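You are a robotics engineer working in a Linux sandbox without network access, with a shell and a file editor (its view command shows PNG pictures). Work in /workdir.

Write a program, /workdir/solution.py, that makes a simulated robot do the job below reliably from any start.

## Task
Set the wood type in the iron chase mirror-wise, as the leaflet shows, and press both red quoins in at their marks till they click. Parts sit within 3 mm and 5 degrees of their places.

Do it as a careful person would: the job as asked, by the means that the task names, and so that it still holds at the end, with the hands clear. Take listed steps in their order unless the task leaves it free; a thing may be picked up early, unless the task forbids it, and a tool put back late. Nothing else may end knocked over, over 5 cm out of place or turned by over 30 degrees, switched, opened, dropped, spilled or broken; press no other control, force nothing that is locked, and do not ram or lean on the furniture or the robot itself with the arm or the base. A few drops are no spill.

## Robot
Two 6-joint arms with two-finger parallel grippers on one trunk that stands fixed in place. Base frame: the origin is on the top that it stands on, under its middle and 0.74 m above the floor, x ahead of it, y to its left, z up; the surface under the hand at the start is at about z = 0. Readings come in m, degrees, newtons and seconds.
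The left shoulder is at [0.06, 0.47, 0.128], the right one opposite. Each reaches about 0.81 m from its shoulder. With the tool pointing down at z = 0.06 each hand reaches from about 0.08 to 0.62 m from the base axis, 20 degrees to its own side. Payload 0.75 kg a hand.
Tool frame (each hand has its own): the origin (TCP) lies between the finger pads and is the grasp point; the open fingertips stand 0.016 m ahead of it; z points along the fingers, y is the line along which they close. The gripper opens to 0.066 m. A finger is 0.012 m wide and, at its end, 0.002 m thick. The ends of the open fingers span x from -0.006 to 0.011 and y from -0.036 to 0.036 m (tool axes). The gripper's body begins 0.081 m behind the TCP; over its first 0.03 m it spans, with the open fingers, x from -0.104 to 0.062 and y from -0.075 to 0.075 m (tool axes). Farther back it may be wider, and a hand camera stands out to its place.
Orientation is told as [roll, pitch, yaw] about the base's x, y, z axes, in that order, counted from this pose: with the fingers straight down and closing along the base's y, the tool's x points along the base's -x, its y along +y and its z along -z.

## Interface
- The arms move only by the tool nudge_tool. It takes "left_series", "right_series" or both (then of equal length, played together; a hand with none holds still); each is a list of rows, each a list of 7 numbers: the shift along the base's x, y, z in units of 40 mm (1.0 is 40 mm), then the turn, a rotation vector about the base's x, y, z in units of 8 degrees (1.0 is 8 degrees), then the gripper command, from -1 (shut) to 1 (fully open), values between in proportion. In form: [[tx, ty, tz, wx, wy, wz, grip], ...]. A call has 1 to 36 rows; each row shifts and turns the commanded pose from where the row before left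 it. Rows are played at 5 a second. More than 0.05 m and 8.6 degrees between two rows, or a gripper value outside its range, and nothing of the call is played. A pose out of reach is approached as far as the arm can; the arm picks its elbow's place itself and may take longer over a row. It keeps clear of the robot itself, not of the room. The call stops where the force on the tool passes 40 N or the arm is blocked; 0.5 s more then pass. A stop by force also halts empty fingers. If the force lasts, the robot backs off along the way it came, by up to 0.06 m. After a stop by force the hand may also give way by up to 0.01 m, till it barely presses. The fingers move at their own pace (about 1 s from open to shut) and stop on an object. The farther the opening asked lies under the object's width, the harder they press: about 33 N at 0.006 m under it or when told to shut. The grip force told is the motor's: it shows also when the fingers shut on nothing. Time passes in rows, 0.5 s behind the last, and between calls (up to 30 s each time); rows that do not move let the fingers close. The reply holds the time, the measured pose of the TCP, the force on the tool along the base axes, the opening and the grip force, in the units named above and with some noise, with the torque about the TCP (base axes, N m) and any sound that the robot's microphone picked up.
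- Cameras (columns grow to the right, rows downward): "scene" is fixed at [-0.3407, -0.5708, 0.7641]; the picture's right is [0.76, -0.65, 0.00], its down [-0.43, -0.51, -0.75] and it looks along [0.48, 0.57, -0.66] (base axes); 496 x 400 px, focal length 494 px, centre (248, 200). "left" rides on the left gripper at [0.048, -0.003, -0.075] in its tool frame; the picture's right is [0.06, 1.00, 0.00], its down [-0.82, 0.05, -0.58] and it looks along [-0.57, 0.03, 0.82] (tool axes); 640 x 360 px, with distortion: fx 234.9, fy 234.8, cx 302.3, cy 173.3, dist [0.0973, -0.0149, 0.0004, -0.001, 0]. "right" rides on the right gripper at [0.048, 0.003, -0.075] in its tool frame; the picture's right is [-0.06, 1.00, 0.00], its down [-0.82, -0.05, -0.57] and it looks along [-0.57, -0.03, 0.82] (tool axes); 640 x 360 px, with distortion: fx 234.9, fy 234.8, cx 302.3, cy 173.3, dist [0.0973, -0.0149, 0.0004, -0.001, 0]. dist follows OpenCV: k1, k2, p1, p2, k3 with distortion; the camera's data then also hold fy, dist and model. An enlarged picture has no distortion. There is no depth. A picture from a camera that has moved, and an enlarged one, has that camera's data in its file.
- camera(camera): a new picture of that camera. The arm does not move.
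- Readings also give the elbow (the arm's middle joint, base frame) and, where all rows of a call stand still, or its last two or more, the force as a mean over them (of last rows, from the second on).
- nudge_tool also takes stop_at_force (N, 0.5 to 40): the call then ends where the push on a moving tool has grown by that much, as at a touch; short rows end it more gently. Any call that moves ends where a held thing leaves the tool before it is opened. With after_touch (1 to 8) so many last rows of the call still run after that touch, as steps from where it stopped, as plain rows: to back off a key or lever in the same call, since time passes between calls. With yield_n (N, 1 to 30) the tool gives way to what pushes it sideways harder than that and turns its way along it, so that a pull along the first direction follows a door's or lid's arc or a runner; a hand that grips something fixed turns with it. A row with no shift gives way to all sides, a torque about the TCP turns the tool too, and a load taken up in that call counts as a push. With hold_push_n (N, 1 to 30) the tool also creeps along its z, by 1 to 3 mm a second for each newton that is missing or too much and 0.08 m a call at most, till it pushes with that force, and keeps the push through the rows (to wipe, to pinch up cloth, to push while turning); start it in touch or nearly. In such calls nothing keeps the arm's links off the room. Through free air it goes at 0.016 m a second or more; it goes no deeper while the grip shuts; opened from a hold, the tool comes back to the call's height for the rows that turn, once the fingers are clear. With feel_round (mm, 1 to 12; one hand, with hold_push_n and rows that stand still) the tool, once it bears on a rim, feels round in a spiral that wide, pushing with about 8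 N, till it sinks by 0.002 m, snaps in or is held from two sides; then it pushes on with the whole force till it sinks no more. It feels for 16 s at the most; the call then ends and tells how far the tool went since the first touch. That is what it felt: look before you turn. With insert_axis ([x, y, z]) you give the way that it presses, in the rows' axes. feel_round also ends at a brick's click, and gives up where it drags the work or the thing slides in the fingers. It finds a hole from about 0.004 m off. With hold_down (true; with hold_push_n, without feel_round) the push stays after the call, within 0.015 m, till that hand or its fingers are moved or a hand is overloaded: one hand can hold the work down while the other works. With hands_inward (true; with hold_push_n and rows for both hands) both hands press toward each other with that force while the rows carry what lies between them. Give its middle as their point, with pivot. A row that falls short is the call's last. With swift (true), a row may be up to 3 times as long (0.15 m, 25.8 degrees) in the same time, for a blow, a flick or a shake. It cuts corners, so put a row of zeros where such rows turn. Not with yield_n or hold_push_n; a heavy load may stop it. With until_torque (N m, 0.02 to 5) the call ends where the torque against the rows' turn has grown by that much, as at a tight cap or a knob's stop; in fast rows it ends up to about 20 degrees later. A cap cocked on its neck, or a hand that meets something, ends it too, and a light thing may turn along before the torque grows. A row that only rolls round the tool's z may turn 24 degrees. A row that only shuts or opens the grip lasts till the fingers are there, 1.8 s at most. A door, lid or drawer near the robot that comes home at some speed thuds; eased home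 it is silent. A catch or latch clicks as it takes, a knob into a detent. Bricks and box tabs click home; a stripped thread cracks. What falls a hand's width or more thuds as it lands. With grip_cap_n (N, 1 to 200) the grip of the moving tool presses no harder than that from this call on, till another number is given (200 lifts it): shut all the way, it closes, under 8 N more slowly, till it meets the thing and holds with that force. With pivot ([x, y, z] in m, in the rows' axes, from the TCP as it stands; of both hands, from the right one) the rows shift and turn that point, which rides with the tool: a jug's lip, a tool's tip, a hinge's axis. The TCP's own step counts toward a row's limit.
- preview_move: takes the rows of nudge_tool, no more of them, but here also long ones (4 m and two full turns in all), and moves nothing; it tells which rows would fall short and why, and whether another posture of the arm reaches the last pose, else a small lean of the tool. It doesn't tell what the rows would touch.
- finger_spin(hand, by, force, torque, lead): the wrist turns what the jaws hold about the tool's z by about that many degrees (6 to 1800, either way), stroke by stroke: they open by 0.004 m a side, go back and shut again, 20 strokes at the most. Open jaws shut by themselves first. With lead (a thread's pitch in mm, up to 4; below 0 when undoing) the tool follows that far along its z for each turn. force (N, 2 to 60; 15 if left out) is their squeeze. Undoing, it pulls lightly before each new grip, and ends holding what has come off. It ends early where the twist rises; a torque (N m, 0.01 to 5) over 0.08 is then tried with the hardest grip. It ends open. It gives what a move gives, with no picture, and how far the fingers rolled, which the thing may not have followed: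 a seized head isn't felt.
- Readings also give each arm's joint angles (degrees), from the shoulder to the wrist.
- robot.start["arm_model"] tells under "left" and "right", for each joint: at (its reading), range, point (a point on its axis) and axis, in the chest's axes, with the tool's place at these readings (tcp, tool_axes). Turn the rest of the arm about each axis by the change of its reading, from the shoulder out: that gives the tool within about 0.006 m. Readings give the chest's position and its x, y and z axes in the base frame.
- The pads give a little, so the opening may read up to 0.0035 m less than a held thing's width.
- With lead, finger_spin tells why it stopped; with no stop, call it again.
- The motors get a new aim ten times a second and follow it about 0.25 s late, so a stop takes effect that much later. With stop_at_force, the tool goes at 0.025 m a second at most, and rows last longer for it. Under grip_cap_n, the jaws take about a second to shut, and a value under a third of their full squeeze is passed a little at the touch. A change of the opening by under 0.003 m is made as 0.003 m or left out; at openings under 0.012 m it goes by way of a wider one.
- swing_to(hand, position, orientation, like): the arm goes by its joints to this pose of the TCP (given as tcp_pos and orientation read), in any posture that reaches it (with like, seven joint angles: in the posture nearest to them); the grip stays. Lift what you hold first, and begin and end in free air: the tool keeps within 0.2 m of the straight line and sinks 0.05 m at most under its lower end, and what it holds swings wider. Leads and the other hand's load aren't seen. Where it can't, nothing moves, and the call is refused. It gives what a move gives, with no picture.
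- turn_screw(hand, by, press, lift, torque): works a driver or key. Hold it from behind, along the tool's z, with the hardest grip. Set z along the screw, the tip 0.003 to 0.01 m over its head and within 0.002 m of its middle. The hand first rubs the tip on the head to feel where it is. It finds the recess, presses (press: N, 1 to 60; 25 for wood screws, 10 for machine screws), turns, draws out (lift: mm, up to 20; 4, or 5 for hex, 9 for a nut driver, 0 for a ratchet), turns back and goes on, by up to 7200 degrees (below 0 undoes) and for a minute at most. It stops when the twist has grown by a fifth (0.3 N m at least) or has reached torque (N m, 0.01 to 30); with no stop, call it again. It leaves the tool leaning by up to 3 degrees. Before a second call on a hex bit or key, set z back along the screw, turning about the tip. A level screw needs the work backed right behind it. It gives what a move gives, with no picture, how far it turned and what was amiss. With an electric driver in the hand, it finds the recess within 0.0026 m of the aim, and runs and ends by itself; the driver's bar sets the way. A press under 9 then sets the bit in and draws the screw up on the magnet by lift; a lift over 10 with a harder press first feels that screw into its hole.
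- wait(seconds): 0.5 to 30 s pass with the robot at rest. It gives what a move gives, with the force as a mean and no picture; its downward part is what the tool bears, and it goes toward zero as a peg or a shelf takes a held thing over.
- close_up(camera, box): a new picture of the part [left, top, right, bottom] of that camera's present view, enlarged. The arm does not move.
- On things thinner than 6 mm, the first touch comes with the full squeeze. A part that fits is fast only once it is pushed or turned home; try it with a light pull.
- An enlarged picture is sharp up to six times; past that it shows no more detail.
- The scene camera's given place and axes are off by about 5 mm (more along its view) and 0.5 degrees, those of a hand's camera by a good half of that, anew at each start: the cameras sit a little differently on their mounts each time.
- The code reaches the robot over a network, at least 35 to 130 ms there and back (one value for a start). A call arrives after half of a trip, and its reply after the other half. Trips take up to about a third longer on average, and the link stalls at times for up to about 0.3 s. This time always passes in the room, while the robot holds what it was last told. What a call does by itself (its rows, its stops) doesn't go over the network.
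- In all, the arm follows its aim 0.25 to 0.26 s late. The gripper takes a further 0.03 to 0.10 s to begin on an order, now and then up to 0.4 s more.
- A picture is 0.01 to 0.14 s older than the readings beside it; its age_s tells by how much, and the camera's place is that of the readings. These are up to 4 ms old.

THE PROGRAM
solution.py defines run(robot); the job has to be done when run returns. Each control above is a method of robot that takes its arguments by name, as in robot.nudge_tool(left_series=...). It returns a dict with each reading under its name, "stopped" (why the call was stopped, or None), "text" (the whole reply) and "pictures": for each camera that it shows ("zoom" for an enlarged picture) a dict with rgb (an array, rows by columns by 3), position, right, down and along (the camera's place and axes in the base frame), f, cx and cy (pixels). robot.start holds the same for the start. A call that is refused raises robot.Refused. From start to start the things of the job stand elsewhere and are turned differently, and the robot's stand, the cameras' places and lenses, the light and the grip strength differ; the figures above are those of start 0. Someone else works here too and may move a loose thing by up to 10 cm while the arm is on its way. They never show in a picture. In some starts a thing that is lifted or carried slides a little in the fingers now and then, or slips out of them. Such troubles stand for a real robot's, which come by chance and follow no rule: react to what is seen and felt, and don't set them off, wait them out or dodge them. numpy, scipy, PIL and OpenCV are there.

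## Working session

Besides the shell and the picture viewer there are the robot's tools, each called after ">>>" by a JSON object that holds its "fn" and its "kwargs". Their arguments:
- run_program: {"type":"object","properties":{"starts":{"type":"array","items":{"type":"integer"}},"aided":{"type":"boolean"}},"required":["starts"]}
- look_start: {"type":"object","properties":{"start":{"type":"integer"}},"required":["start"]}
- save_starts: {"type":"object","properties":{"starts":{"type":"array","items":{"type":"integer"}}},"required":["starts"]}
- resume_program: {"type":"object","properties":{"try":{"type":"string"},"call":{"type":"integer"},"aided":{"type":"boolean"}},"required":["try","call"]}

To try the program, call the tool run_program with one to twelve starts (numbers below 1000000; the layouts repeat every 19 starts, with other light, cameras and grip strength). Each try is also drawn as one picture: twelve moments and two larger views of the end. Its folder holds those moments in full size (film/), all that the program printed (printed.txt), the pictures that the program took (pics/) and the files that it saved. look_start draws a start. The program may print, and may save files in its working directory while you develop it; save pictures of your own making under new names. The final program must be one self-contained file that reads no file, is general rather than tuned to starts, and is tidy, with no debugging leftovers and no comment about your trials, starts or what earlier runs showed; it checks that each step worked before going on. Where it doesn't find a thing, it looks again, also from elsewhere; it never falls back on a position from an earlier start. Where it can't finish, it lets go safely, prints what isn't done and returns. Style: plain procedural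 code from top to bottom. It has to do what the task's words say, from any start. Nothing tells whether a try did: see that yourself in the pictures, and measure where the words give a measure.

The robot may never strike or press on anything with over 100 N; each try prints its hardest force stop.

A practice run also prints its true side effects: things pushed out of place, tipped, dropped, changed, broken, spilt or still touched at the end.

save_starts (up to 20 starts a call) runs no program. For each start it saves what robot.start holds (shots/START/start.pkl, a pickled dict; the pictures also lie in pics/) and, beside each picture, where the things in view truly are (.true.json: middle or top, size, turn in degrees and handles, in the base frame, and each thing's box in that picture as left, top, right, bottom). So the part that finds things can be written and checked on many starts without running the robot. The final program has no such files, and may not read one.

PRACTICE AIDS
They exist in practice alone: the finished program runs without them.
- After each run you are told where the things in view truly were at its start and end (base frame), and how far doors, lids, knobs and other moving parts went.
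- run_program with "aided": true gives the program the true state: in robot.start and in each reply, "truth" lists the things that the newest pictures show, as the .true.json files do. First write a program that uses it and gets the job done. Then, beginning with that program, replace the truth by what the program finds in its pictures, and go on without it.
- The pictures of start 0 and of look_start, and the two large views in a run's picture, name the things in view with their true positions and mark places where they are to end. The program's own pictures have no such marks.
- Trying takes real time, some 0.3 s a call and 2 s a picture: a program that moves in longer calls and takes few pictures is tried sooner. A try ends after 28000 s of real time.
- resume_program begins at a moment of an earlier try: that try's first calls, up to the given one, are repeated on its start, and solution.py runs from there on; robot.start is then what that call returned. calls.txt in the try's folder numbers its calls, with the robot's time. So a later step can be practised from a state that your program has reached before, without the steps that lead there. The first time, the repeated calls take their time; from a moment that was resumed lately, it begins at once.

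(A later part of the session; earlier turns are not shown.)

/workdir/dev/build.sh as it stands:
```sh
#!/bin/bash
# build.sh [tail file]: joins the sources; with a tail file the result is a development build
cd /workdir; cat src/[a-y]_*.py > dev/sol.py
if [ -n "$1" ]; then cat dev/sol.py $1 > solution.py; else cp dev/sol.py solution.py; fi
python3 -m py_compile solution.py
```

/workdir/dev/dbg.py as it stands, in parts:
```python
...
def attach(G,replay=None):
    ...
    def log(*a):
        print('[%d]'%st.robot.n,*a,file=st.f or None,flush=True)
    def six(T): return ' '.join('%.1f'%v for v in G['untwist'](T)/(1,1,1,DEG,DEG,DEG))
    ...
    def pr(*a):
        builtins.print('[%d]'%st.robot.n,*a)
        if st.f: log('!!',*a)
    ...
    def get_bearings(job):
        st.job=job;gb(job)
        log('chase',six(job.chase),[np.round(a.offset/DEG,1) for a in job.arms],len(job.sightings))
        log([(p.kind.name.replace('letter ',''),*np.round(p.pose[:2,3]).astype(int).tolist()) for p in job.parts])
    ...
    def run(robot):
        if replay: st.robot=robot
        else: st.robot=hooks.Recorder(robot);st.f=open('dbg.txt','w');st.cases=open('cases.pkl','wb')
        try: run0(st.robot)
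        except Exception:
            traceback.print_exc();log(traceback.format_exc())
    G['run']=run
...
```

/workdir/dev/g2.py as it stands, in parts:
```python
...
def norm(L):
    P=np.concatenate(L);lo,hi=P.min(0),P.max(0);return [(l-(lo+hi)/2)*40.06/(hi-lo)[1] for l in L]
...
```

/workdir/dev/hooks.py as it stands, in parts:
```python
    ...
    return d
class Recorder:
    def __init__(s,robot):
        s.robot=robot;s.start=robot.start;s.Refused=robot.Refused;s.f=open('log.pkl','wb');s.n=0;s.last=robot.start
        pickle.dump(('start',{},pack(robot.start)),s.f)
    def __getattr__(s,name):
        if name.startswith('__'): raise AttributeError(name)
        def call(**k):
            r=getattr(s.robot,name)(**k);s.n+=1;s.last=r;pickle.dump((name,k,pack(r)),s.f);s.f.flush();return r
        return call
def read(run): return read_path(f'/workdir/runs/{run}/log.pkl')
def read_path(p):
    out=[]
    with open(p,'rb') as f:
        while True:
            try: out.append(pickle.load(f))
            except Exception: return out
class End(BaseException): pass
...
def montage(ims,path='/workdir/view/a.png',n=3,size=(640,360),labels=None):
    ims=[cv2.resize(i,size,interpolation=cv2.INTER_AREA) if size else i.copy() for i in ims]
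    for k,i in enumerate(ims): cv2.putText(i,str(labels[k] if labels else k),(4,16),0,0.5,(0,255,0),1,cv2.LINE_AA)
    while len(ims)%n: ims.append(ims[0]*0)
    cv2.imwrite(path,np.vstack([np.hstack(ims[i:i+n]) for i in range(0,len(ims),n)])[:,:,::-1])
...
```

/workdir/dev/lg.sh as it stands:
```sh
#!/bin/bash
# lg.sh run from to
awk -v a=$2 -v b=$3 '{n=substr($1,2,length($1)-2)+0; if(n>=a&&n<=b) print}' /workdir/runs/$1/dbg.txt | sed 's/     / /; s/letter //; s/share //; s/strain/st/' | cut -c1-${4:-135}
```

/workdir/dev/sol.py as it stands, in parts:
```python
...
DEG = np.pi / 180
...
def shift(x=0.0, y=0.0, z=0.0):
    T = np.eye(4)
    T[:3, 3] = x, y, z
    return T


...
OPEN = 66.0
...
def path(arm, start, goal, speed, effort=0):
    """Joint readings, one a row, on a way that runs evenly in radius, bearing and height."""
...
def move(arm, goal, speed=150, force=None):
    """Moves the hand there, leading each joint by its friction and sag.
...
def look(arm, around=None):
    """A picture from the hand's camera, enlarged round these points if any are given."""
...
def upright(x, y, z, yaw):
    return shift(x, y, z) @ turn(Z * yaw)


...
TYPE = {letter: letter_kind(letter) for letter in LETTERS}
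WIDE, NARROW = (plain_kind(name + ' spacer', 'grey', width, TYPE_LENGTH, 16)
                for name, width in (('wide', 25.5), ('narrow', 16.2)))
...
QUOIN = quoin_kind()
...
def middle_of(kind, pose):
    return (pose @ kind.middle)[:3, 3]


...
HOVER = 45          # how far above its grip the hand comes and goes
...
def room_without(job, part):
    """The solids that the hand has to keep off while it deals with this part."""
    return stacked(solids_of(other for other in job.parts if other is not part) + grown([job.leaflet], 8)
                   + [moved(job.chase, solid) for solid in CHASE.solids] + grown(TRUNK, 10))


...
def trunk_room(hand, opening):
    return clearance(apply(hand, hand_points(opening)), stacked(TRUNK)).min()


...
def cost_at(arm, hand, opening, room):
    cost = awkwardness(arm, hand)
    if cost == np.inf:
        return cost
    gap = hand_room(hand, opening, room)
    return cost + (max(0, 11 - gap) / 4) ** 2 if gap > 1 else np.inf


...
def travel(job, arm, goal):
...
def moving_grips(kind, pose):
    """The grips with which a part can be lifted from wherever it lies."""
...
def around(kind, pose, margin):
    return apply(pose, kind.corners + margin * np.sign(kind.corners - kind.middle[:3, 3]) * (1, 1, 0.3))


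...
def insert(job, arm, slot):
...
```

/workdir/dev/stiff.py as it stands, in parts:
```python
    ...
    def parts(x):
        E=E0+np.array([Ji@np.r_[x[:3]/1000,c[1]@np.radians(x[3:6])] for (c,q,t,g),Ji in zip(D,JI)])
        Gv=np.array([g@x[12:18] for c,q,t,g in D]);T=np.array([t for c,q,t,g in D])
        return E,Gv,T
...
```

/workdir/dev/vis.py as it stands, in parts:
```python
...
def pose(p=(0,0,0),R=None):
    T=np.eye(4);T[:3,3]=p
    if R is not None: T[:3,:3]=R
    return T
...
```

```bash
cd /workdir && dev/lg.sh 017_start2 112 180; echo; dev/lg.sh 017_start3 112 240 | tail -32; python3 - <<'E'
import sys;sys.path.insert(0,'dev');import cv2,glob,hooks
ims=[];labs=[]
for run,n,w in(('017_start0',306,'place'),('017_start1',345,'place'),('017_start1',347,'place'),('017_start2',115,'identify'),('017_start2',151,'identify'),('017_start3',238,'place')):
    f=f'runs/{run}/fit/{n:04d}_{w}.jpg';ims.append(cv2.imread(f)[:,:,::-1].copy());labs.append(f[5:])
hooks.montage(ims,n=2,size=(800,450),labels=labs)
E
```

```text
[112] chase 287.5 1.9 12.0 0.0 0.0 0.2 [array([-0.1, -0.1,  0.4,  0.6, -0.8, -2.4]), array([ 0.8,  0.3, -0.4, -1.4, -0.8, -0.8])] 17
[112] [('E', 235, -384), ('quoin', 458, -144), ('T', 480, 176), ('quoin', 408, -46), ('P', 450, -217), ('N', 127, -8), ('&', 482, -8), 
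[112] & 481.7 -8.0 0.5 1.3 -0.3 -33.1 left cost 4.2 grip 0.0 0.0 11.8 -31.3 0.0 177.3  t 256
[115] identify I 0.02 n 185 st 0.0 lead 8 | 473.7 -1.8 -0.1 -0.0 0.0 57.7
[115] !! Trying again: the & is not where it was
[129] & 461.9 -84.7 0.2 -0.2 -0.4 -29.5 right cost 5.8 grip 0.0 0.0 11.5 0.0 0.0 -90.0 via 119.5 81.8 0.0 -0.0 -0.0 -108.1 t 309
[132] identify & 0.73 n 421 st 1.8 | 463.0 -85.4 0.1 0.6 -0.6 -29.7
[134] second & 0.77 n 418 st 2.2 | 462.8 -85.5 -0.1 0.2 -0.4 -29.7
[139] grip & 0.77 n 351 st 0.9 | moved 0.8 0.1 -0.5 -0.3 -0.9 -0.0 | grip -0.1 0.2 12.5 0.8 0.4 -90.0 w 34.7
[142] grip & 0.71 n 350 st 0.5 | moved 0.1 -0.1 0.2 -0.3 0.6 0.0 | grip 0.0 0.3 12.4 0.6 -0.3 -90.0 w 34.7
[147] & 118.9 84.4 0.0 -0.0 -0.0 -108.1 left cost 0.0 grip 0.0 0.0 11.0 0.0 0.0 180.0  t 341
[151] identify I 0.36 n 296 st 9.6 lead 0 | 120.6 77.5 5.2 -0.4 0.7 71.6
[151] !! Trying again: the & is not where it was
[179] !! Trying again: no hand can get at the &

[112] chase 286.6 2.0 12.0 0.0 0.0 -0.1 [array([-0.1, -0.3,  0.4,  1. , -0.6, -0.5]), array([-0.6, -0.1,  0.3,  1.2, -0.3, -0.9])] 17
[112] [('quoin', 384, -135), ('S', 258, 451), ('E', 231, -383), ('quoin', 433, 165), ('T', 346, 192), ('T', 30, -247), ('thick reglet',
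[112] & 466.8 -54.5 0.3 -1.1 0.1 140.1 right cost 5.9 grip 0.0 0.0 11.8 0.0 20.0 0.0  t 253
[115] identify & 0.68 n 415 st 0.1 lead 83 | 465.2 -56.0 -0.4 -0.1 -0.1 139.5
[117] second & 0.75 n 414 st 1.2 | 465.5 -55.9 -0.5 0.2 -0.2 139.4
[122] grip & 0.82 n 326 st 0.8 | moved -0.9 0.0 0.0 0.2 -0.2 0.4 | grip 0.7 -0.0 11.6 -0.2 20.3 -0.3 w 41.2
[124] grip & 0.84 n 326 st 0.3 | moved 0.1 0.1 0.2 0.3 -0.2 -0.0 | grip 0.5 -0.1 11.5 -0.5 20.5 -0.2 w 41.2
[125] chase  0.70 n 188 st 0.1 | 0.3 0.1 -0.2 -0.1 -0.0 0.1
[128] low 3.7 0.1 1.4 -0.2 -0.1 -0.3
[129] left 1.5 1.6 2.8 0.2 -0.3 -0.0
[130] down 1.3 1.6 0.5 0.2 -0.1 -0.0
[135] chase  0.77 n 271 st 0.6 | 0.1 -0.2 -0.1 -0.1 -0.4 -0.2
[136] place & 0.72 n 416 st 2.0 | 37.5 68.4 0.5 0.2 0.7 -89.8
[213] wide spacer 339.2 256.4 0.4 -0.9 -0.5 25.1 left cost 1.2 grip 0.0 0.0 7.9 0.0 -10.0 0.0  t 449
[216] identify wide spacer 0.66 n 210 st 4.8 | 340.8 257.8 2.9 2.1 -0.5 -154.8
[218] second wide spacer 0.74 n 210 st 1.0 | 340.9 257.9 2.2 2.3 -0.4 -154.8
[222] grip wide spacer 0.74 n 94 st 2.2 | moved -1.9 0.6 -3.1 -0.2 7.0 0.1 | grip 1.0 -0.6 11.3 0.2 -17.1 -0.1 w 41.2
[224] grip wide spacer 0.82 n 94 st 0.1 | moved 0.1 0.1 0.4 0.0 0.0 0.0 | grip 1.0 -0.7 10.9 0.2 -17.2 -0.2 w 41.2
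[225] chase  0.67 n 236 st 0.6 | 0.6 -0.0 1.0 -0.1 -0.4 -0.1
[227] low 2.9 -0.1 1.8 0.1 0.1 -0.1
[228] left -1.8 1.4 5.6 -0.1 -0.3 0.2
[229] down -1.0 1.1 2.5 -0.1 -0.5 0.2
[234] chase  0.65 n 352 st 0.7 | 0.7 0.2 0.7 -0.1 -0.4 -0.0
[235] place wide spacer 0.39 n 136 st 3.2 | 38.7 36.0 0.1 0.0 0.1 -89.9
[238] chase  0.75 n 378 st 0.6 | -1.2 -1.6 -0.7 -0.1 0.1 0.0
[238] place wide spacer 0.17 n 195 st 0.5 | 38.4 38.0 0.4 -0.0 0.2 -89.9
[238] !! Trying again: the wide spacer is not where it was set down
```

View /workdir/view/a.png

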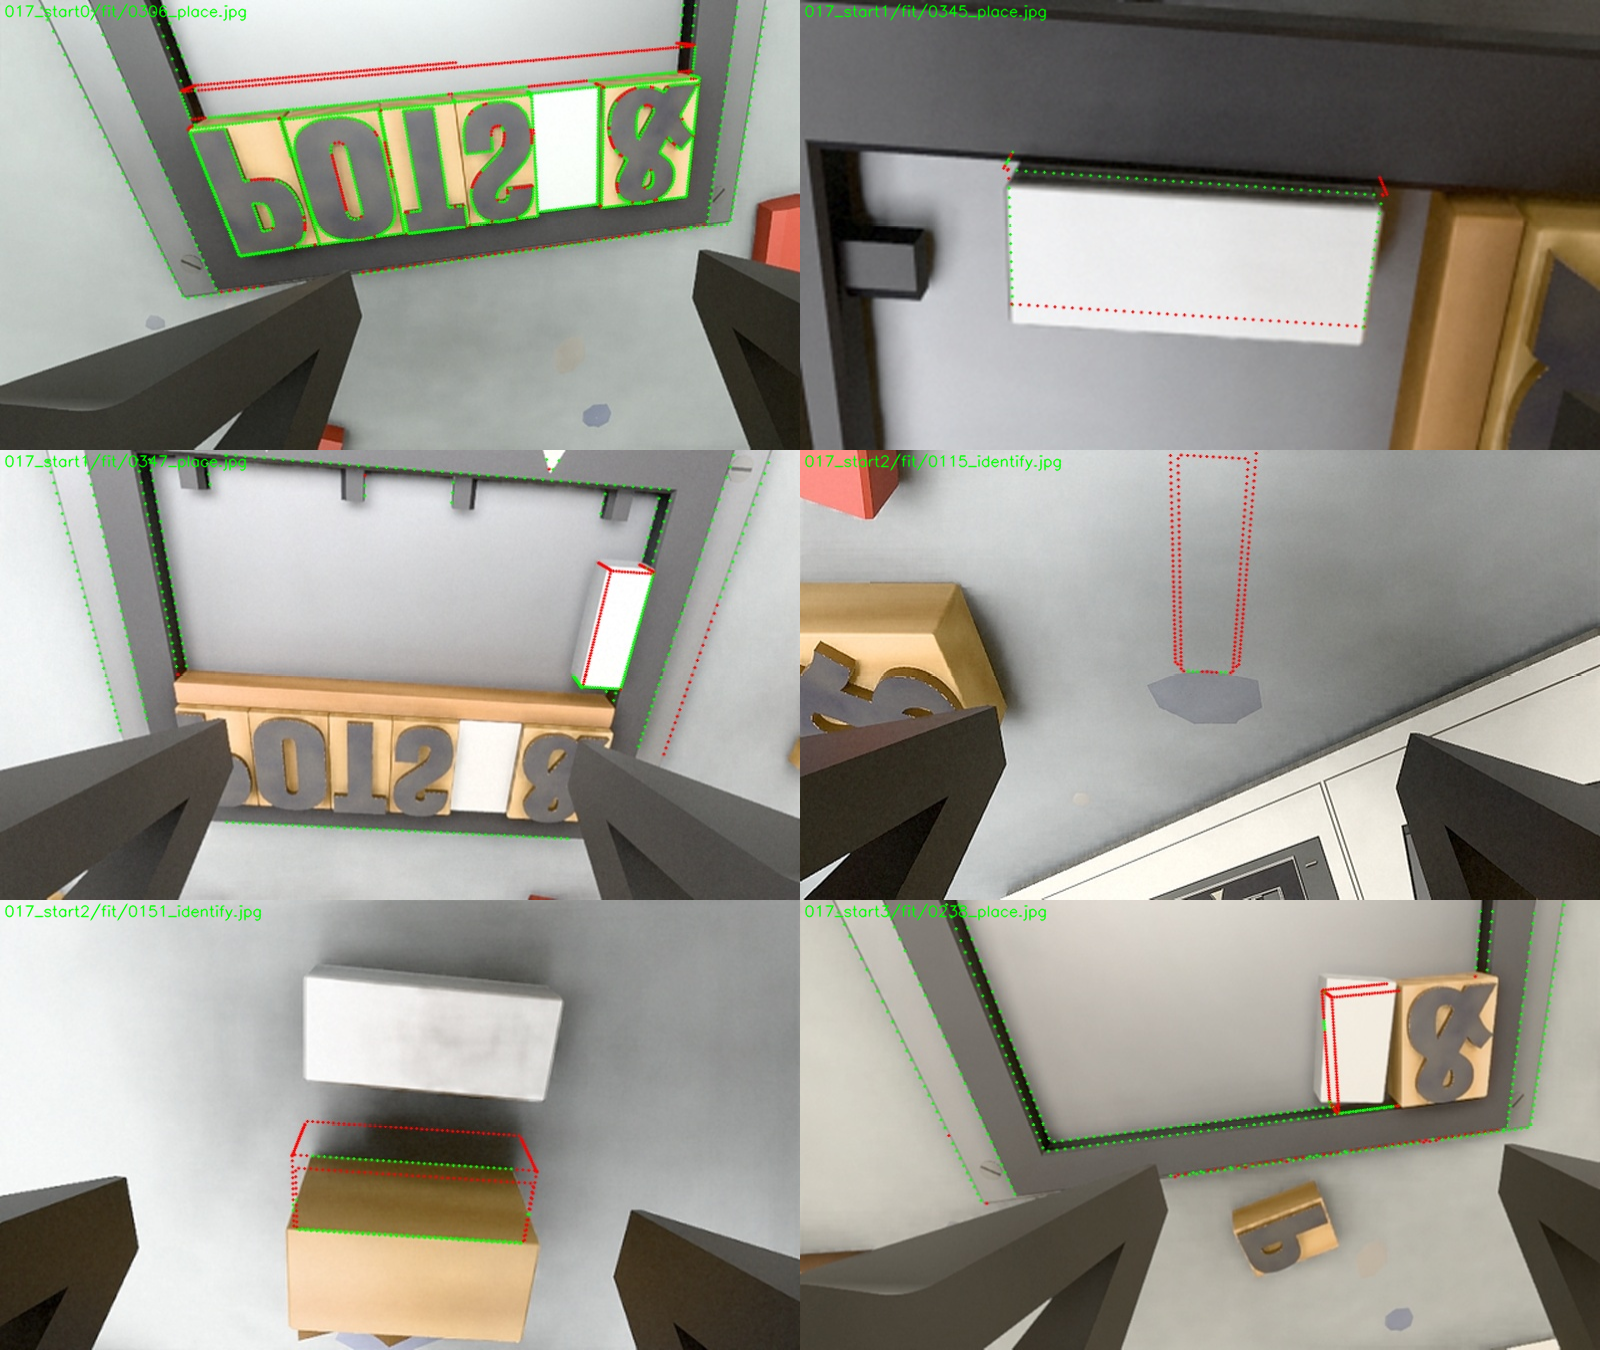

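```bash
cd /workdir && python3 - <<'E'
p='dev/dbg.py';s=open(p).read()
s=s.replace("""        log('chase',six(job.chase)""","""        if st.f: pickle.dump(dict(chase=job.chase,leaflet=job.leaflet,arms={a.name:(a.mount,a.offset) for a in job.arms},parts=[(p.kind.name,p.pose) for p in job.parts],n=st.robot.n),open('bearings.pkl','wb'))
        log('chase',six(job.chase)""")
s=s.replace("        except Exception:\n            traceback","        except hooks.End as e: pr('cut off',e)\n        except Exception:\n            traceback")
open(p,'w').write(s)
p='dev/hooks.py';s=open(p).read()
s=s.replace("""            r=getattr(s.robot,name)(**k);""","""            if s.n>LIMIT[0] or time.time()-s.t0>LIMIT[1]: raise End('limit')
            r=getattr(s.robot,name)(**k);""")
s=s.replace("s.last=robot.start\n","s.last=robot.start;s.t0=time.time()\n",1)
s=s.replace("class Recorder:","LIMIT=[1100,3000]\nclass Recorder:")
open(p,'w').write(s)
E
cat > dev/t5.py <<'E'


import sys; sys.path.insert(0,'/workdir/dev')
import hooks, dbg, pickle
def set_forme(job):
    rb=job.arms[0].robot
    truth={}
    for name,k,r in hooks.read_path('log.pkl'):
        for o in r.get('truth',[]): truth[(o['name'],tuple(o['centre']))]=o
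    T=list(truth.values())
    targets=[]
    for o in T:
        c=np.array(o['centre'])*1000
        if 'spacer' in o['name']:
            kind=WIDE if 'wide' in o['name'] else NARROW
            job.parts=[p for p in job.parts if np.linalg.norm(p.pose[:2,3]-c[:2])>15]
            job.parts.append(Record(kind=kind,pose=upright(c[0],c[1],0,o['yaw']*DEG),place=None,sure=True,rivals={}));targets.append(job.parts[-1])
    for p in job.parts:
        if p.kind is QUOIN or p.kind is TYPE['I'] or min(np.linalg.norm(middle_of(p.kind,p.pose)[:2]-np.array(o['centre'][:2])*1000) for o in T)>20 and p.kind.size[0]<60: targets.append(p)
    notes=[]
    for p in sorted(targets,key=lambda p:p.pose[1,3]):
        room=room_without(job,p)
        grips=[g for g in moving_grips(p.kind,p.pose) if abs(g[1,1])>0.9]
        if p.kind is QUOIN: grips=[g for g in grips if (p.pose@g)[2,2]<0.85]
        else: grips=[g for g in grips if (p.pose@g)[2,2]>0.95]
        ways=sorted(((cost_at(a,shift(z=15)@p.pose@g,OPEN,room)+job.dice.uniform(0,2),a,g) for a in job.arms for g in grips),key=lambda w:w[0])
        if not ways or ways[0][0]>15: continue
        _,arm,g=ways[0]
        if trunk_room(p.pose@g,OPEN)<35: continue
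        try:
            travel(job,arm,shift(z=HOVER)@p.pose@g)
            look(arm);look(arm,around(p.kind,p.pose,16));notes.append((rb.n,p.kind.name,p.pose,arm.name))
            move(arm,shift(z=20)@p.pose@g,80)
            look(arm,around(p.kind,p.pose,9));notes.append((rb.n,p.kind.name,p.pose,arm.name))
            move(arm,shift(z=HOVER)@p.pose@g,80)
        except Trouble as t: print(t)
    pickle.dump((T,notes),open('notes.pkl','wb'))
dbg.attach(globals())
E
dev/build.sh dev/t5.py
```

```text
(no output)
```

>>> {"fn": "run_program", "kwargs": {"starts": [2,3,4,5,6,7,8,9,10,11,12,13], "aided": true}}

```text
start 2: the program ran to its end; ended at 325 s after 153 calls; force stops 0; side effects: none; picture: runs/018_start2/film.png
truly, at the start (base frame, m): letter p block middle [0.448, -0.219, 0.012], turned 69.0 degrees; letter o block middle [0.323, 0.286, 0.012], turned 79.0 degrees; letter t block middle [0.093, -0.188, 0.012], turned -149.0 degrees; letter s block middle [0.176, 0.159, 0.012], turned -116.0 degrees; wide spacer middle [0.449, 0.076, 0.008], turned 168.0 degrees; ampersand block middle [0.479, -0.012, 0.012], turned -33.0 degrees; thin reglet middle [0.365, 0.193, 0.008], turned 39.0 degrees; letter p block middle [0.135, 0.297, 0.012], turned -143.0 degrees; letter r block middle [0.16, -0.331, 0.012], turned 9.0 degrees; letter i block middle [0.239, 0.252, 0.012], turned 145.0 degrees; letter n block middle [0.123, -0.01, 0.012], turned -165.0 degrees; letter t block middle [0.478, 0.175, 0.012], turned -30.0 degrees; letter s block middle [0.317, -0.298, 0.012], turned 150.0 degrees; narrow spacer middle [0.128, 0.097, 0.008], turned 71.0 degrees; thick reglet middle [0.378, -0.316, 0.008], turned -98.0 degrees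; wedge quoin middle [0.413, -0.042, 0.008], turned 129.0 degrees
truly, at the end (base frame, m): letter p block middle [0.448, -0.219, 0.012], turned 69.0 degrees; letter o block middle [0.323, 0.286, 0.012], turned 79.0 degrees; letter t block middle [0.093, -0.188, 0.012], turned -149.0 degrees; letter s block middle [0.176, 0.159, 0.012], turned -116.0 degrees; wide spacer middle [0.449, 0.076, 0.008], turned 168.0 degrees; ampersand block middle [0.479, -0.012, 0.012], turned -33.0 degrees; thin reglet middle [0.365, 0.193, 0.008], turned 39.0 degrees; letter p block middle [0.135, 0.297, 0.012], turned -143.0 degrees; letter r block middle [0.16, -0.331, 0.012], turned 9.0 degrees; letter i block middle [0.239, 0.252, 0.012], turned 145.0 degrees; letter n block middle [0.123, -0.01, 0.012], turned -165.0 degrees; letter t block middle [0.478, 0.175, 0.012], turned -30.0 degrees; letter s block middle [0.317, -0.298, 0.012], turned 150.0 degrees; narrow spacer middle [0.128, 0.097, 0.008], turned 71.0 degrees; thick reglet middle [0.378, -0.316, 0.008], turned -98.0 degrees; wedge quoin middle [0.413, -0.042, 0.008], turned 129.0 degrees

start 3: the program ran to its end; ended at 289 s after 140 calls; force stops 0; side effects: none; picture: runs/018_start3/film.png
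truly, at the start (base frame, m): letter p block middle [0.402, 0.0, 0.012], turned -166.0 degrees; letter o block middle [0.256, -0.187, 0.012], turned 82.0 degrees; letter t block middle [0.029, -0.251, 0.012], turned 1.0 degrees; letter s block middle [0.258, 0.451, 0.012], turned -44.0 degrees; wide spacer middle [0.34, 0.256, 0.008], turned 25.0 degrees; ampersand block middle [0.467, -0.056, 0.012], turned 140.0 degrees; thin reglet middle [0.169, 0.196, 0.008], turned -144.0 degrees; letter p block middle [0.043, 0.31, 0.012], turned -30.0 degrees; letter i block middle [0.132, -0.018, 0.012], turned 99.0 degrees; letter n block middle [0.046, -0.161, 0.012], turned -177.0 degrees; letter t block middle [0.345, 0.19, 0.012], turned 0.0 degrees; letter s block middle [0.299, -0.292, 0.012], turned 43.0 degrees; narrow spacer middle [0.397, 0.294, 0.008], turned -141.0 degrees; thick reglet middle [0.383, -0.261, 0.008], turned 84.0 degrees; wedge quoin middle [0.438, 0.173, 0.008], turned 149.0 degrees; wedge quoin middle [0.395, -0.132, 0.008], turned 105.0 degrees
truly, at the end (base frame, m): letter p block middle [0.402, 0.0, 0.012], turned -166.0 degrees; letter o block middle [0.256, -0.187, 0.012], turned 82.0 degrees; letter t block middle [0.029, -0.251, 0.012], turned 1.0 degrees; letter s block middle [0.258, 0.451, 0.012], turned -44.0 degrees; wide spacer middle [0.34, 0.256, 0.008], turned 25.0 degrees; ampersand block middle [0.467, -0.056, 0.012], turned 140.0 degrees; thin reglet middle [0.169, 0.196, 0.008], turned -144.0 degrees; letter p block middle [0.043, 0.31, 0.012], turned -30.0 degrees; letter r block middle [0.526, -0.254, 0.012], turned -118.0 degrees; letter i block middle [0.132, -0.018, 0.012], turned 99.0 degrees; letter n block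 middle [0.046, -0.161, 0.012], turned -177.0 degrees; letter t block middle [0.345, 0.19, 0.012], turned 0.0 degrees; letter s block middle [0.299, -0.292, 0.012], turned 43.0 degrees; narrow spacer middle [0.397, 0.294, 0.008], turned -141.0 degrees; thick reglet middle [0.383, -0.261, 0.008], turned 84.0 degrees; wedge quoin middle [0.432, 0.084, 0.008], turned 149.0 degrees

start 4: the program ran to its end; ended at 303 s after 145 calls; force stops 0; side effects: none; picture: runs/018_start4/film.png
truly, at the start (base frame, m): letter p block middle [0.118, -0.015, 0.012], turned -54.0 degrees; letter o block middle [0.428, 0.399, 0.012], turned 123.0 degrees; letter t block middle [0.465, -0.147, 0.012], turned 57.0 degrees; letter s block middle [0.065, 0.125, 0.012], turned 108.0 degrees; wide spacer middle [0.46, 0.136, 0.008], turned -43.0 degrees; ampersand block middle [0.238, -0.27, 0.012], turned -114.0 degrees; thin reglet middle [0.281, 0.341, 0.008], turned 180.0 degrees; letter p block middle [0.26, 0.246, 0.012], turned 31.0 degrees; letter r block middle [0.464, -0.282, 0.012], turned -45.0 degrees; letter i block middle [0.392, 0.229, 0.012], turned 163.0 degrees; letter n block middle [0.27, -0.183, 0.012], turned -63.0 degrees; letter t block middle [0.316, 0.392, 0.012], turned -26.0 degrees; letter s block middle [0.161, -0.091, 0.012], turned 13.0 degrees; narrow spacer middle [0.136, 0.08, 0.008], turned -140.0 degrees; thick reglet middle [0.36, -0.262, 0.008], turned -83.0 degrees; wedge quoin middle [0.411, 0.053, 0.008], turned -64.0 degrees
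truly, at the end (base frame, m): letter p block middle [0.118, -0.015, 0.012], turned -54.0 degrees; letter o block middle [0.428, 0.399, 0.012], turned 123.0 degrees; letter t block middle [0.465, -0.147, 0.012], turned 57.0 degrees; letter s block middle [0.065, 0.125, 0.012], turned 108.0 degrees; wide spacer middle [0.46, 0.136, 0.008], turned -43.0 degrees; thin reglet middle [0.281, 0.341, 0.008], turned 180.0 degrees; letter p block middle [0.26, 0.246, 0.012], turned 31.0 degrees; letter r block middle [0.464, -0.282, 0.012], turned -45.0 degrees; letter i block middle [0.392, 0.229, 0.012], turned 163.0 degrees; letter n block middle [0.27, -0.183, 0.012], turned -63.0 degrees; letter t block middle [0.316, 0.392, 0.012], turned -26.0 degrees; letter s block middle [0.161, -0.091, 0.012], turned 13.0 degrees; narrow spacer middle [0.136, 0.08, 0.008], turned -140.0 degrees; thick reglet middle [0.36, -0.262, 0.008], turned -83.0 degrees; wedge quoin middle [0.411, 0.053, 0.008], turned -64.0 degrees; wedge quoin middle [0.412, -0.018, 0.008], turned -40.0 degrees

start 5: the program ran to its end; ended at 336 s after 158 calls; force stops 0; side effects: none; picture: runs/018_start5/film.png
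truly, at the start (base frame, m): letter p block middle [0.223, -0.188, 0.012], turned 102.0 degrees; letter o block middle [0.253, 0.351, 0.012], turned 111.0 degrees; letter t block middle [0.369, -0.101, 0.012], turned -67.0 degrees; letter s block middle [0.061, 0.271, 0.012], turned 98.0 degrees; wide spacer middle [0.232, 0.272, 0.008], turned 72.0 degrees; ampersand block middle [0.418, 0.11, 0.012], turned -18.0 degrees; thin reglet middle [0.38, 0.316, 0.008], turned -93.0 degrees; letter p block middle [0.244, 0.536, 0.012], turned 77.0 degrees; letter r block middle [0.124, -0.024, 0.012], turned -13.0 degrees; letter i block middle [0.456, 0.244, 0.012], turned -125.0 degrees; letter n block middle [0.449, -0.059, 0.012], turned 56.0 degrees; letter t block middle [0.148, 0.115, 0.012], turned -70.0 degrees; letter s block middle [0.133, -0.175, 0.012], turned -33.0 degrees; narrow spacer middle [0.334, 0.381, 0.008], turned 20.0 degrees; thick reglet middle [0.458, -0.222, 0.008], turned 44.0 degrees; wedge quoin middle [0.455, 0.175, 0.008], turned -154.0 degrees
truly, at the end (base frame, m): letter p block middle [0.223, -0.188, 0.012], turned 102.0 degrees; letter o block middle [0.311, 0.293, 0.012], turned 108.0 degrees; letter t block middle [0.369, -0.101, 0.012], turned -67.0 degrees; letter s block middle [0.061, 0.271, 0.012], turned 98.0 degrees; wide spacer middle [0.232, 0.272, 0.008], turned 72.0 degrees; ampersand block middle [0.418, 0.11, 0.012], turned -18.0 degrees; thin reglet middle [0.38, 0.316, 0.008], turned -93.0 degrees; letter p block middle [0.244, 0.536, 0.012], turned 77.0 degrees; letter r block middle [0.124, -0.024, 0.012], turned -13.0 degrees; letter i block middle [0.456, 0.244, 0.012], turned -125.0 degrees; letter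 n block middle [0.449, -0.059, 0.012], turned 56.0 degrees; letter t block middle [0.148, 0.115, 0.012], turned -70.0 degrees; narrow spacer middle [0.334, 0.381, 0.008], turned 20.0 degrees; thick reglet middle [0.458, -0.222, 0.008], turned 44.0 degrees; wedge quoin middle [0.455, 0.175, 0.008], turned -154.0 degrees; wedge quoin middle [0.394, 0.025, 0.008], turned -72.0 degrees

start 6: the program ran to its end; ended at 305 s after 146 calls; force stops 0; side effects: none; picture: runs/018_start6/film.png
truly, at the start (base frame, m): letter p block middle [0.458, -0.266, 0.012], turned -179.0 degrees; letter o block middle [0.176, 0.303, 0.012], turned -3.0 degrees; letter t block middle [0.252, -0.237, 0.012], turned -179.0 degrees; letter s block middle [0.447, 0.303, 0.012], turned 95.0 degrees; wide spacer middle [0.413, 0.37, 0.008], turned -107.0 degrees; ampersand block middle [0.069, -0.199, 0.012], turned -66.0 degrees; thin reglet middle [0.428, 0.182, 0.008], turned 63.0 degrees; letter p block middle [0.109, -0.092, 0.012], turned 138.0 degrees; letter r block middle [0.451, -0.346, 0.012], turned -142.0 degrees; letter i block middle [0.365, 0.298, 0.012], turned 78.0 degrees; letter n block middle [0.165, -0.266, 0.012], turned 104.0 degrees; letter t block middle [0.096, 0.257, 0.012], turned 26.0 degrees; letter s block middle [0.163, -0.175, 0.012], turned 61.0 degrees; narrow spacer middle [0.319, 0.369, 0.008], turned -131.0 degrees; thick reglet middle [0.338, -0.294, 0.008], turned -76.0 degrees; wedge quoin middle [0.433, -0.048, 0.008], turned -132.0 degrees
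truly, at the end (base frame, m): letter p block middle [0.458, -0.266, 0.012], turned -179.0 degrees; letter o block middle [0.176, 0.303, 0.012], turned -3.0 degrees; letter s block middle [0.447, 0.303, 0.012], turned 95.0 degrees; wide spacer middle [0.413, 0.37, 0.008], turned -107.0 degrees; ampersand block middle [0.069, -0.199, 0.012], turned -66.0 degrees; thin reglet middle [0.428, 0.182, 0.008], turned 63.0 degrees; letter p block middle [0.109, -0.092, 0.012], turned 138.0 degrees; letter r block middle [0.451, -0.346, 0.012], turned -142.0 degrees; letter i block middle [0.365, 0.298, 0.012], turned 78.0 degrees; letter t block middle [0.096, 0.257, 0.012], turned 26.0 degrees; narrow spacer middle [0.319, 0.369, 0.008], turned -131.0 degrees; thick reglet middle [0.338, -0.294, 0.008], turned -76.0 degrees; wedge quoin middle [0.433, -0.048, 0.008], turned -132.0 degrees; wedge quoin middle [0.456, -0.154, 0.008], turned 14.0 degrees; letter k block middle [0.308, -0.434, 0.012], turned -87.0 degrees; letter e block middle [0.23, -0.434, 0.012], turned -96.0 degrees

start 7: the program ran to its end; ended at 277 s after 130 calls; force stops 0; side effects: none; picture: runs/018_start7/film.png
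truly, at the start (base frame, m): letter p block middle [0.06, -0.328, 0.012], turned -147.0 degrees; letter o block middle [0.33, 0.422, 0.012], turned 82.0 degrees; letter t block middle [0.085, -0.223, 0.012], turned 150.0 degrees; letter s block middle [0.336, 0.201, 0.012], turned -8.0 degrees; wide spacer middle [0.464, -0.028, 0.008], turned -72.0 degrees; ampersand block middle [0.122, -0.143, 0.012], turned 111.0 degrees; thin reglet middle [0.396, 0.339, 0.008], turned -92.0 degrees; letter p block middle [0.148, 0.372, 0.012], turned 16.0 degrees; letter r block middle [0.48, -0.199, 0.012], turned 143.0 degrees; letter i block middle [0.158, 0.014, 0.012], turned 3.0 degrees; letter n block middle [0.362, -0.237, 0.012], turned -4.0 degrees; letter t block middle [0.445, 0.237, 0.012], turned 148.0 degrees; letter s block middle [0.258, -0.256, 0.012], turned 171.0 degrees; narrow spacer middle [0.241, 0.247, 0.008], turned -70.0 degrees; thick reglet middle [0.36, -0.318, 0.008], turned -3.0 degrees; wedge quoin middle [0.494, 0.097, 0.008], turned 75.0 degrees
truly, at the end (base frame, m): letter p block middle [0.06, -0.328, 0.012], turned -147.0 degrees; letter o block middle [0.33, 0.422, 0.012], turned 82.0 degrees; letter t block middle [0.085, -0.223, 0.012], turned 150.0 degrees; letter s block middle [0.336, 0.201, 0.012], turned -8.0 degrees; wide spacer middle [0.464, -0.028, 0.008], turned -72.0 degrees; ampersand block middle [0.122, -0.143, 0.012], turned 111.0 degrees; thin reglet middle [0.396, 0.339, 0.008], turned -92.0 degrees; letter p block middle [0.148, 0.372, 0.012], turned 16.0 degrees; letter r block middle [0.48, -0.199, 0.012], turned 143.0 degrees; letter i block middle [0.158, 0.014, 0.012], turned 3.0 degrees; letter n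 block middle [0.362, -0.237, 0.012], turned -4.0 degrees; letter t block middle [0.445, 0.237, 0.012], turned 148.0 degrees; narrow spacer middle [0.241, 0.247, 0.008], turned -70.0 degrees; thick reglet middle [0.36, -0.318, 0.008], turned -3.0 degrees; wedge quoin middle [0.494, 0.097, 0.008], turned 75.0 degrees; wedge quoin middle [0.401, -0.028, 0.008], turned -179.0 degrees

start 8: the program ran to its end; ended at 290 s after 139 calls; force stops 0; side effects: none; picture: runs/018_start8/film.png
truly, at the start (base frame, m): letter p block middle [0.268, -0.215, 0.012], turned 152.0 degrees; letter o block middle [0.328, 0.3, 0.012], turned 130.0 degrees; letter t block middle [0.384, -0.184, 0.012], turned -60.0 degrees; letter s block middle [0.158, 0.315, 0.012], turned -119.0 degrees; wide spacer middle [0.032, 0.276, 0.008], turned -137.0 degrees; ampersand block middle [0.111, -0.129, 0.012], turned 51.0 degrees; thin reglet middle [0.185, 0.215, 0.008], turned -17.0 degrees; letter p block middle [0.458, 0.118, 0.012], turned -16.0 degrees; letter r block middle [0.107, -0.223, 0.012], turned -137.0 degrees; letter i block middle [0.317, 0.202, 0.012], turned -82.0 degrees; letter n block middle [0.461, -0.22, 0.012], turned -104.0 degrees; letter t block middle [0.22, 0.382, 0.012], turned -86.0 degrees; letter s block middle [0.388, -0.276, 0.012], turned 159.0 degrees; narrow spacer middle [0.392, 0.191, 0.008], turned -87.0 degrees; thick reglet middle [0.473, -0.013, 0.008], turned 95.0 degrees; wedge quoin middle [0.393, 0.116, 0.008], turned -86.0 degrees
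truly, at the end (base frame, m): letter p block middle [0.268, -0.215, 0.012], turned 152.0 degrees; letter o block middle [0.328, 0.3, 0.012], turned 130.0 degrees; letter t block middle [0.384, -0.184, 0.012], turned -60.0 degrees; letter s block middle [0.158, 0.315, 0.012], turned -119.0 degrees; wide spacer middle [0.032, 0.276, 0.008], turned -137.0 degrees; ampersand block middle [0.111, -0.129, 0.012], turned 51.0 degrees; thin reglet middle [0.185, 0.215, 0.008], turned -17.0 degrees; letter p block middle [0.458, 0.118, 0.012], turned -16.0 degrees; letter r block middle [0.107, -0.223, 0.012], turned -137.0 degrees; letter i block middle [0.317, 0.202, 0.012], turned -82.0 degrees; letter n block middle [0.461, -0.22, 0.012], turned -104.0 degrees; letter t block middle [0.22, 0.382, 0.012], turned -86.0 degrees; letter s block middle [0.388, -0.276, 0.012], turned 159.0 degrees; narrow spacer middle [0.392, 0.191, 0.008], turned -87.0 degrees; thick reglet middle [0.473, -0.013, 0.008], turned 95.0 degrees; wedge quoin middle [0.393, 0.116, 0.008], turned -86.0 degrees

start 9: the program ran to its end; ended at 315 s after 148 calls; force stops 0; side effects: none; picture: runs/018_start9/film.png
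truly, at the start (base frame, m): letter p block middle [0.47, -0.204, 0.012], turned 119.0 degrees; letter o block middle [0.132, -0.094, 0.012], turned 89.0 degrees; letter t block middle [0.197, -0.422, 0.012], turned 80.0 degrees; letter s block middle [0.341, 0.128, 0.012], turned -98.0 degrees; wide spacer middle [0.228, 0.226, 0.008], turned -39.0 degrees; ampersand block middle [0.128, -0.219, 0.012], turned 158.0 degrees; thin reglet middle [0.324, 0.172, 0.008], turned -175.0 degrees; letter p block middle [0.201, 0.094, 0.012], turned 128.0 degrees; letter r block middle [0.333, -0.306, 0.012], turned 85.0 degrees; letter n block middle [0.217, -0.311, 0.012], turned 9.0 degrees; letter t block middle [0.488, 0.134, 0.012], turned -24.0 degrees; letter s block middle [0.047, -0.256, 0.012], turned 150.0 degrees; narrow spacer middle [0.279, 0.341, 0.008], turned -28.0 degrees; thick reglet middle [0.439, -0.417, 0.008], turned -18.0 degrees; wedge quoin middle [0.482, -0.113, 0.008], turned 102.0 degrees; wedge quoin middle [0.409, -0.309, 0.008], turned 102.0 degrees
truly, at the end (base frame, m): letter p block middle [0.47, -0.204, 0.012], turned 119.0 degrees; letter o block middle [0.132, -0.094, 0.012], turned 89.0 degrees; letter t block middle [0.197, -0.422, 0.012], turned 80.0 degrees; letter s block middle [0.341, 0.128, 0.012], turned -98.0 degrees; wide spacer middle [0.228, 0.226, 0.008], turned -39.0 degrees; ampersand block middle [0.128, -0.219, 0.012], turned 158.0 degrees; thin reglet middle [0.324, 0.172, 0.008], turned -175.0 degrees; letter p block middle [0.201, 0.094, 0.012], turned 128.0 degrees; letter r block middle [0.333, -0.306, 0.012], turned 85.0 degrees; letter n block middle [0.217, -0.311, 0.012], turned 9.0 degrees; letter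 t block middle [0.488, 0.134, 0.012], turned -24.0 degrees; letter s block middle [0.047, -0.256, 0.012], turned 150.0 degrees; narrow spacer middle [0.279, 0.341, 0.008], turned -28.0 degrees; thick reglet middle [0.439, -0.417, 0.008], turned -18.0 degrees; wedge quoin middle [0.409, -0.309, 0.008], turned 102.0 degrees; letter k block middle [0.308, -0.484, 0.012], turned -87.0 degrees

start 10: the program ran to its end; ended at 342 s after 154 calls; force stops 0; side effects: none; picture: runs/018_start10/film.png
truly, at the start (base frame, m): letter p block middle [0.324, -0.28, 0.012], turned -153.0 degrees; letter o block middle [0.165, -0.068, 0.012], turned -50.0 degrees; letter t block middle [0.435, -0.332, 0.012], turned -107.0 degrees; letter s block middle [0.265, 0.248, 0.012], turned -113.0 degrees; wide spacer middle [0.125, 0.212, 0.008], turned -64.0 degrees; ampersand block middle [0.145, -0.135, 0.012], turned 16.0 degrees; thin reglet middle [0.363, 0.327, 0.008], turned 81.0 degrees; letter p block middle [0.149, 0.332, 0.012], turned 146.0 degrees; letter r block middle [0.023, -0.147, 0.012], turned 0.0 degrees; letter i block middle [0.157, 0.001, 0.012], turned -32.0 degrees; letter n block middle [0.445, 0.033, 0.012], turned -52.0 degrees; letter t block middle [0.42, 0.286, 0.012], turned -155.0 degrees; letter s block middle [0.057, -0.325, 0.012], turned -44.0 degrees; narrow spacer middle [0.259, 0.387, 0.008], turned -9.0 degrees; thick reglet middle [0.396, -0.165, 0.008], turned -162.0 degrees; wedge quoin middle [0.381, 0.159, 0.008], turned -99.0 degrees
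truly, at the end (base frame, m): letter p block middle [0.324, -0.28, 0.012], turned -153.0 degrees; letter o block middle [0.165, -0.068, 0.012], turned -50.0 degrees; letter t block middle [0.435, -0.332, 0.012], turned -107.0 degrees; letter s block middle [0.265, 0.248, 0.012], turned -113.0 degrees; wide spacer middle [0.125, 0.212, 0.008], turned -64.0 degrees; ampersand block middle [0.145, -0.135, 0.012], turned 16.0 degrees; thin reglet middle [0.363, 0.327, 0.008], turned 81.0 degrees; letter p block middle [0.149, 0.332, 0.012], turned 146.0 degrees; letter r block middle [0.023, -0.147, 0.012], turned 0.0 degrees; letter i block middle [0.157, 0.001, 0.012], turned -32.0 degrees; letter n block middle [0.445, 0.033, 0.012], turned -52.0 degrees; letter t block middle [0.42, 0.286, 0.012], turned -155.0 degrees; letter s block middle [0.057, -0.325, 0.012], turned -44.0 degrees; narrow spacer middle [0.259, 0.387, 0.008], turned -9.0 degrees; thick reglet middle [0.396, -0.165, 0.008], turned -162.0 degrees; wedge quoin middle [0.381, 0.159, 0.008], turned -99.0 degrees

start 11: the program ran to its end; ended at 303 s after 140 calls; force stops 0; side effects: none; picture: runs/018_start11/film.png
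truly, at the start (base frame, m): letter p block middle [0.079, -0.274, 0.012], turned -81.0 degrees; letter o block middle [0.361, 0.14, 0.012], turned 6.0 degrees; letter t block middle [0.313, -0.296, 0.012], turned -27.0 degrees; letter s block middle [0.434, 0.073, 0.012], turned 49.0 degrees; wide spacer middle [0.079, -0.031, 0.008], turned -152.0 degrees; ampersand block middle [0.374, -0.386, 0.012], turned 105.0 degrees; thin reglet middle [0.156, 0.276, 0.008], turned -42.0 degrees; letter p block middle [0.23, 0.073, 0.012], turned -52.0 degrees; letter r block middle [0.151, -0.192, 0.012], turned 7.0 degrees; letter i block middle [0.081, -0.112, 0.012], turned 155.0 degrees; letter n block middle [0.441, -0.365, 0.012], turned -7.0 degrees; letter t block middle [0.255, 0.156, 0.012], turned 115.0 degrees; letter s block middle [0.385, -0.281, 0.012], turned -153.0 degrees; narrow spacer middle [0.082, 0.053, 0.008], turned -31.0 degrees; thick reglet middle [0.555, -0.39, 0.008], turned -71.0 degrees; wedge quoin middle [0.44, -0.119, 0.008], turned 131.0 degrees
truly, at the end (base frame, m): letter p block middle [0.079, -0.274, 0.012], turned -81.0 degrees; letter o block middle [0.361, 0.14, 0.012], turned 6.0 degrees; letter t block middle [0.313, -0.296, 0.012], turned -27.0 degrees; letter s block middle [0.434, 0.073, 0.012], turned 49.0 degrees; wide spacer middle [0.079, -0.031, 0.008], turned -152.0 degrees; ampersand block middle [0.374, -0.386, 0.012], turned 105.0 degrees; thin reglet middle [0.156, 0.276, 0.008], turned -42.0 degrees; letter r block middle [0.151, -0.192, 0.012], turned 7.0 degrees; letter i block middle [0.081, -0.112, 0.012], turned 155.0 degrees; letter n block middle [0.441, -0.365, 0.012], turned -7.0 degrees; letter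 s block middle [0.385, -0.281, 0.012], turned -153.0 degrees; narrow spacer middle [0.082, 0.053, 0.008], turned -31.0 degrees; thick reglet middle [0.555, -0.39, 0.008], turned -71.0 degrees; wedge quoin middle [0.44, -0.119, 0.008], turned 131.0 degrees; wedge quoin middle [0.462, -0.214, 0.008], turned 107.0 degrees; letter k block middle [0.308, -0.484, 0.012], turned -87.0 degrees

start 12: the program ran to its end; ended at 311 s after 146 calls; force stops 0; side effects: none; picture: runs/018_start12/film.png
truly, at the start (base frame, m): letter p block middle [0.273, -0.315, 0.012], turned -15.0 degrees; letter o block middle [0.434, 0.302, 0.012], turned 131.0 degrees; letter t block middle [0.411, -0.386, 0.012], turned -51.0 degrees; letter s block middle [0.263, 0.196, 0.012], turned 146.0 degrees; wide spacer middle [0.208, 0.252, 0.008], turned 11.0 degrees; ampersand block middle [0.1, -0.104, 0.012], turned -147.0 degrees; thin reglet middle [0.4, 0.213, 0.008], turned 29.0 degrees; letter p block middle [0.192, 0.102, 0.012], turned -142.0 degrees; letter r block middle [0.351, -0.311, 0.012], turned 116.0 degrees; letter i block middle [0.253, 0.107, 0.012], turned -172.0 degrees; letter n block middle [0.194, -0.296, 0.012], turned 120.0 degrees; letter t block middle [0.344, 0.093, 0.012], turned -92.0 degrees; letter s block middle [0.119, -0.348, 0.012], turned -28.0 degrees; narrow spacer middle [0.128, 0.052, 0.008], turned 10.0 degrees; thick reglet middle [0.48, -0.33, 0.008], turned 179.0 degrees; wedge quoin middle [0.405, 0.058, 0.008], turned 64.0 degrees
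truly, at the end (base frame, m): letter p block middle [0.273, -0.315, 0.012], turned -15.0 degrees; letter o block middle [0.434, 0.302, 0.012], turned 131.0 degrees; letter t block middle [0.411, -0.386, 0.012], turned -51.0 degrees; letter s block middle [0.263, 0.196, 0.012], turned 146.0 degrees; wide spacer middle [0.208, 0.252, 0.008], turned 11.0 degrees; ampersand block middle [0.1, -0.104, 0.012], turned -147.0 degrees; thin reglet middle [0.4, 0.213, 0.008], turned 29.0 degrees; letter p block middle [0.192, 0.102, 0.012], turned -142.0 degrees; letter r block middle [0.351, -0.311, 0.012], turned 116.0 degrees; letter i block middle [0.253, 0.107, 0.012], turned -172.0 degrees; letter n block middle [0.194, -0.296, 0.012], turned 120.0 degrees; letter t block middle [0.344, 0.093, 0.012], turned -92.0 degrees; letter s block middle [0.119, -0.348, 0.012], turned -28.0 degrees; narrow spacer middle [0.128, 0.052, 0.008], turned 10.0 degrees; thick reglet middle [0.48, -0.33, 0.008], turned 179.0 degrees; wedge quoin middle [0.405, 0.058, 0.008], turned 64.0 degrees

start 13: the program ran to its end; ended at 328 s after 153 calls; force stops 0; side effects: none; picture: runs/018_start13/film.png
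truly, at the start (base frame, m): letter p block middle [0.272, -0.323, 0.012], turned 4.0 degrees; letter o block middle [0.289, 0.399, 0.012], turned -164.0 degrees; letter t block middle [0.189, -0.184, 0.012], turned 108.0 degrees; wide spacer middle [0.37, 0.481, 0.008], turned -93.0 degrees; ampersand block middle [0.138, 0.043, 0.012], turned 108.0 degrees; thin reglet middle [0.093, 0.261, 0.008], turned -16.0 degrees; letter p block middle [0.137, 0.148, 0.012], turned 33.0 degrees; letter r block middle [0.123, -0.069, 0.012], turned -177.0 degrees; letter i block middle [0.208, 0.189, 0.012], turned -174.0 degrees; letter n block middle [0.312, -0.162, 0.012], turned -78.0 degrees; letter t block middle [0.035, 0.165, 0.012], turned 147.0 degrees; letter s block middle [0.169, -0.243, 0.012], turned 12.0 degrees; narrow spacer middle [0.43, 0.076, 0.008], turned 46.0 degrees; thick reglet middle [0.405, -0.302, 0.008], turned -159.0 degrees; wedge quoin middle [0.39, 0.178, 0.008], turned 36.0 degrees; wedge quoin middle [0.385, -0.182, 0.008], turned -132.0 degrees
truly, at the end (base frame, m): letter p block middle [0.272, -0.323, 0.012], turned 4.0 degrees; letter o block middle [0.289, 0.399, 0.012], turned -164.0 degrees; letter t block middle [0.189, -0.184, 0.012], turned 108.0 degrees; wide spacer middle [0.37, 0.481, 0.008], turned -93.0 degrees; ampersand block middle [0.138, 0.043, 0.012], turned 108.0 degrees; thin reglet middle [0.093, 0.261, 0.008], turned -16.0 degrees; letter p block middle [0.137, 0.148, 0.012], turned 33.0 degrees; letter r block middle [0.123, -0.069, 0.012], turned -177.0 degrees; letter i block middle [0.208, 0.189, 0.012], turned -174.0 degrees; letter n block middle [0.312, -0.162, 0.012], turned -78.0 degrees; letter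 t block middle [0.035, 0.165, 0.012], turned 147.0 degrees; letter s block middle [0.169, -0.243, 0.012], turned 12.0 degrees; narrow spacer middle [0.43, 0.076, 0.008], turned 46.0 degrees; thick reglet middle [0.405, -0.302, 0.008], turned -159.0 degrees; wedge quoin middle [0.408, 0.128, 0.008], turned 16.0 degrees; wedge quoin middle [0.385, -0.182, 0.008], turned -132.0 degrees
```

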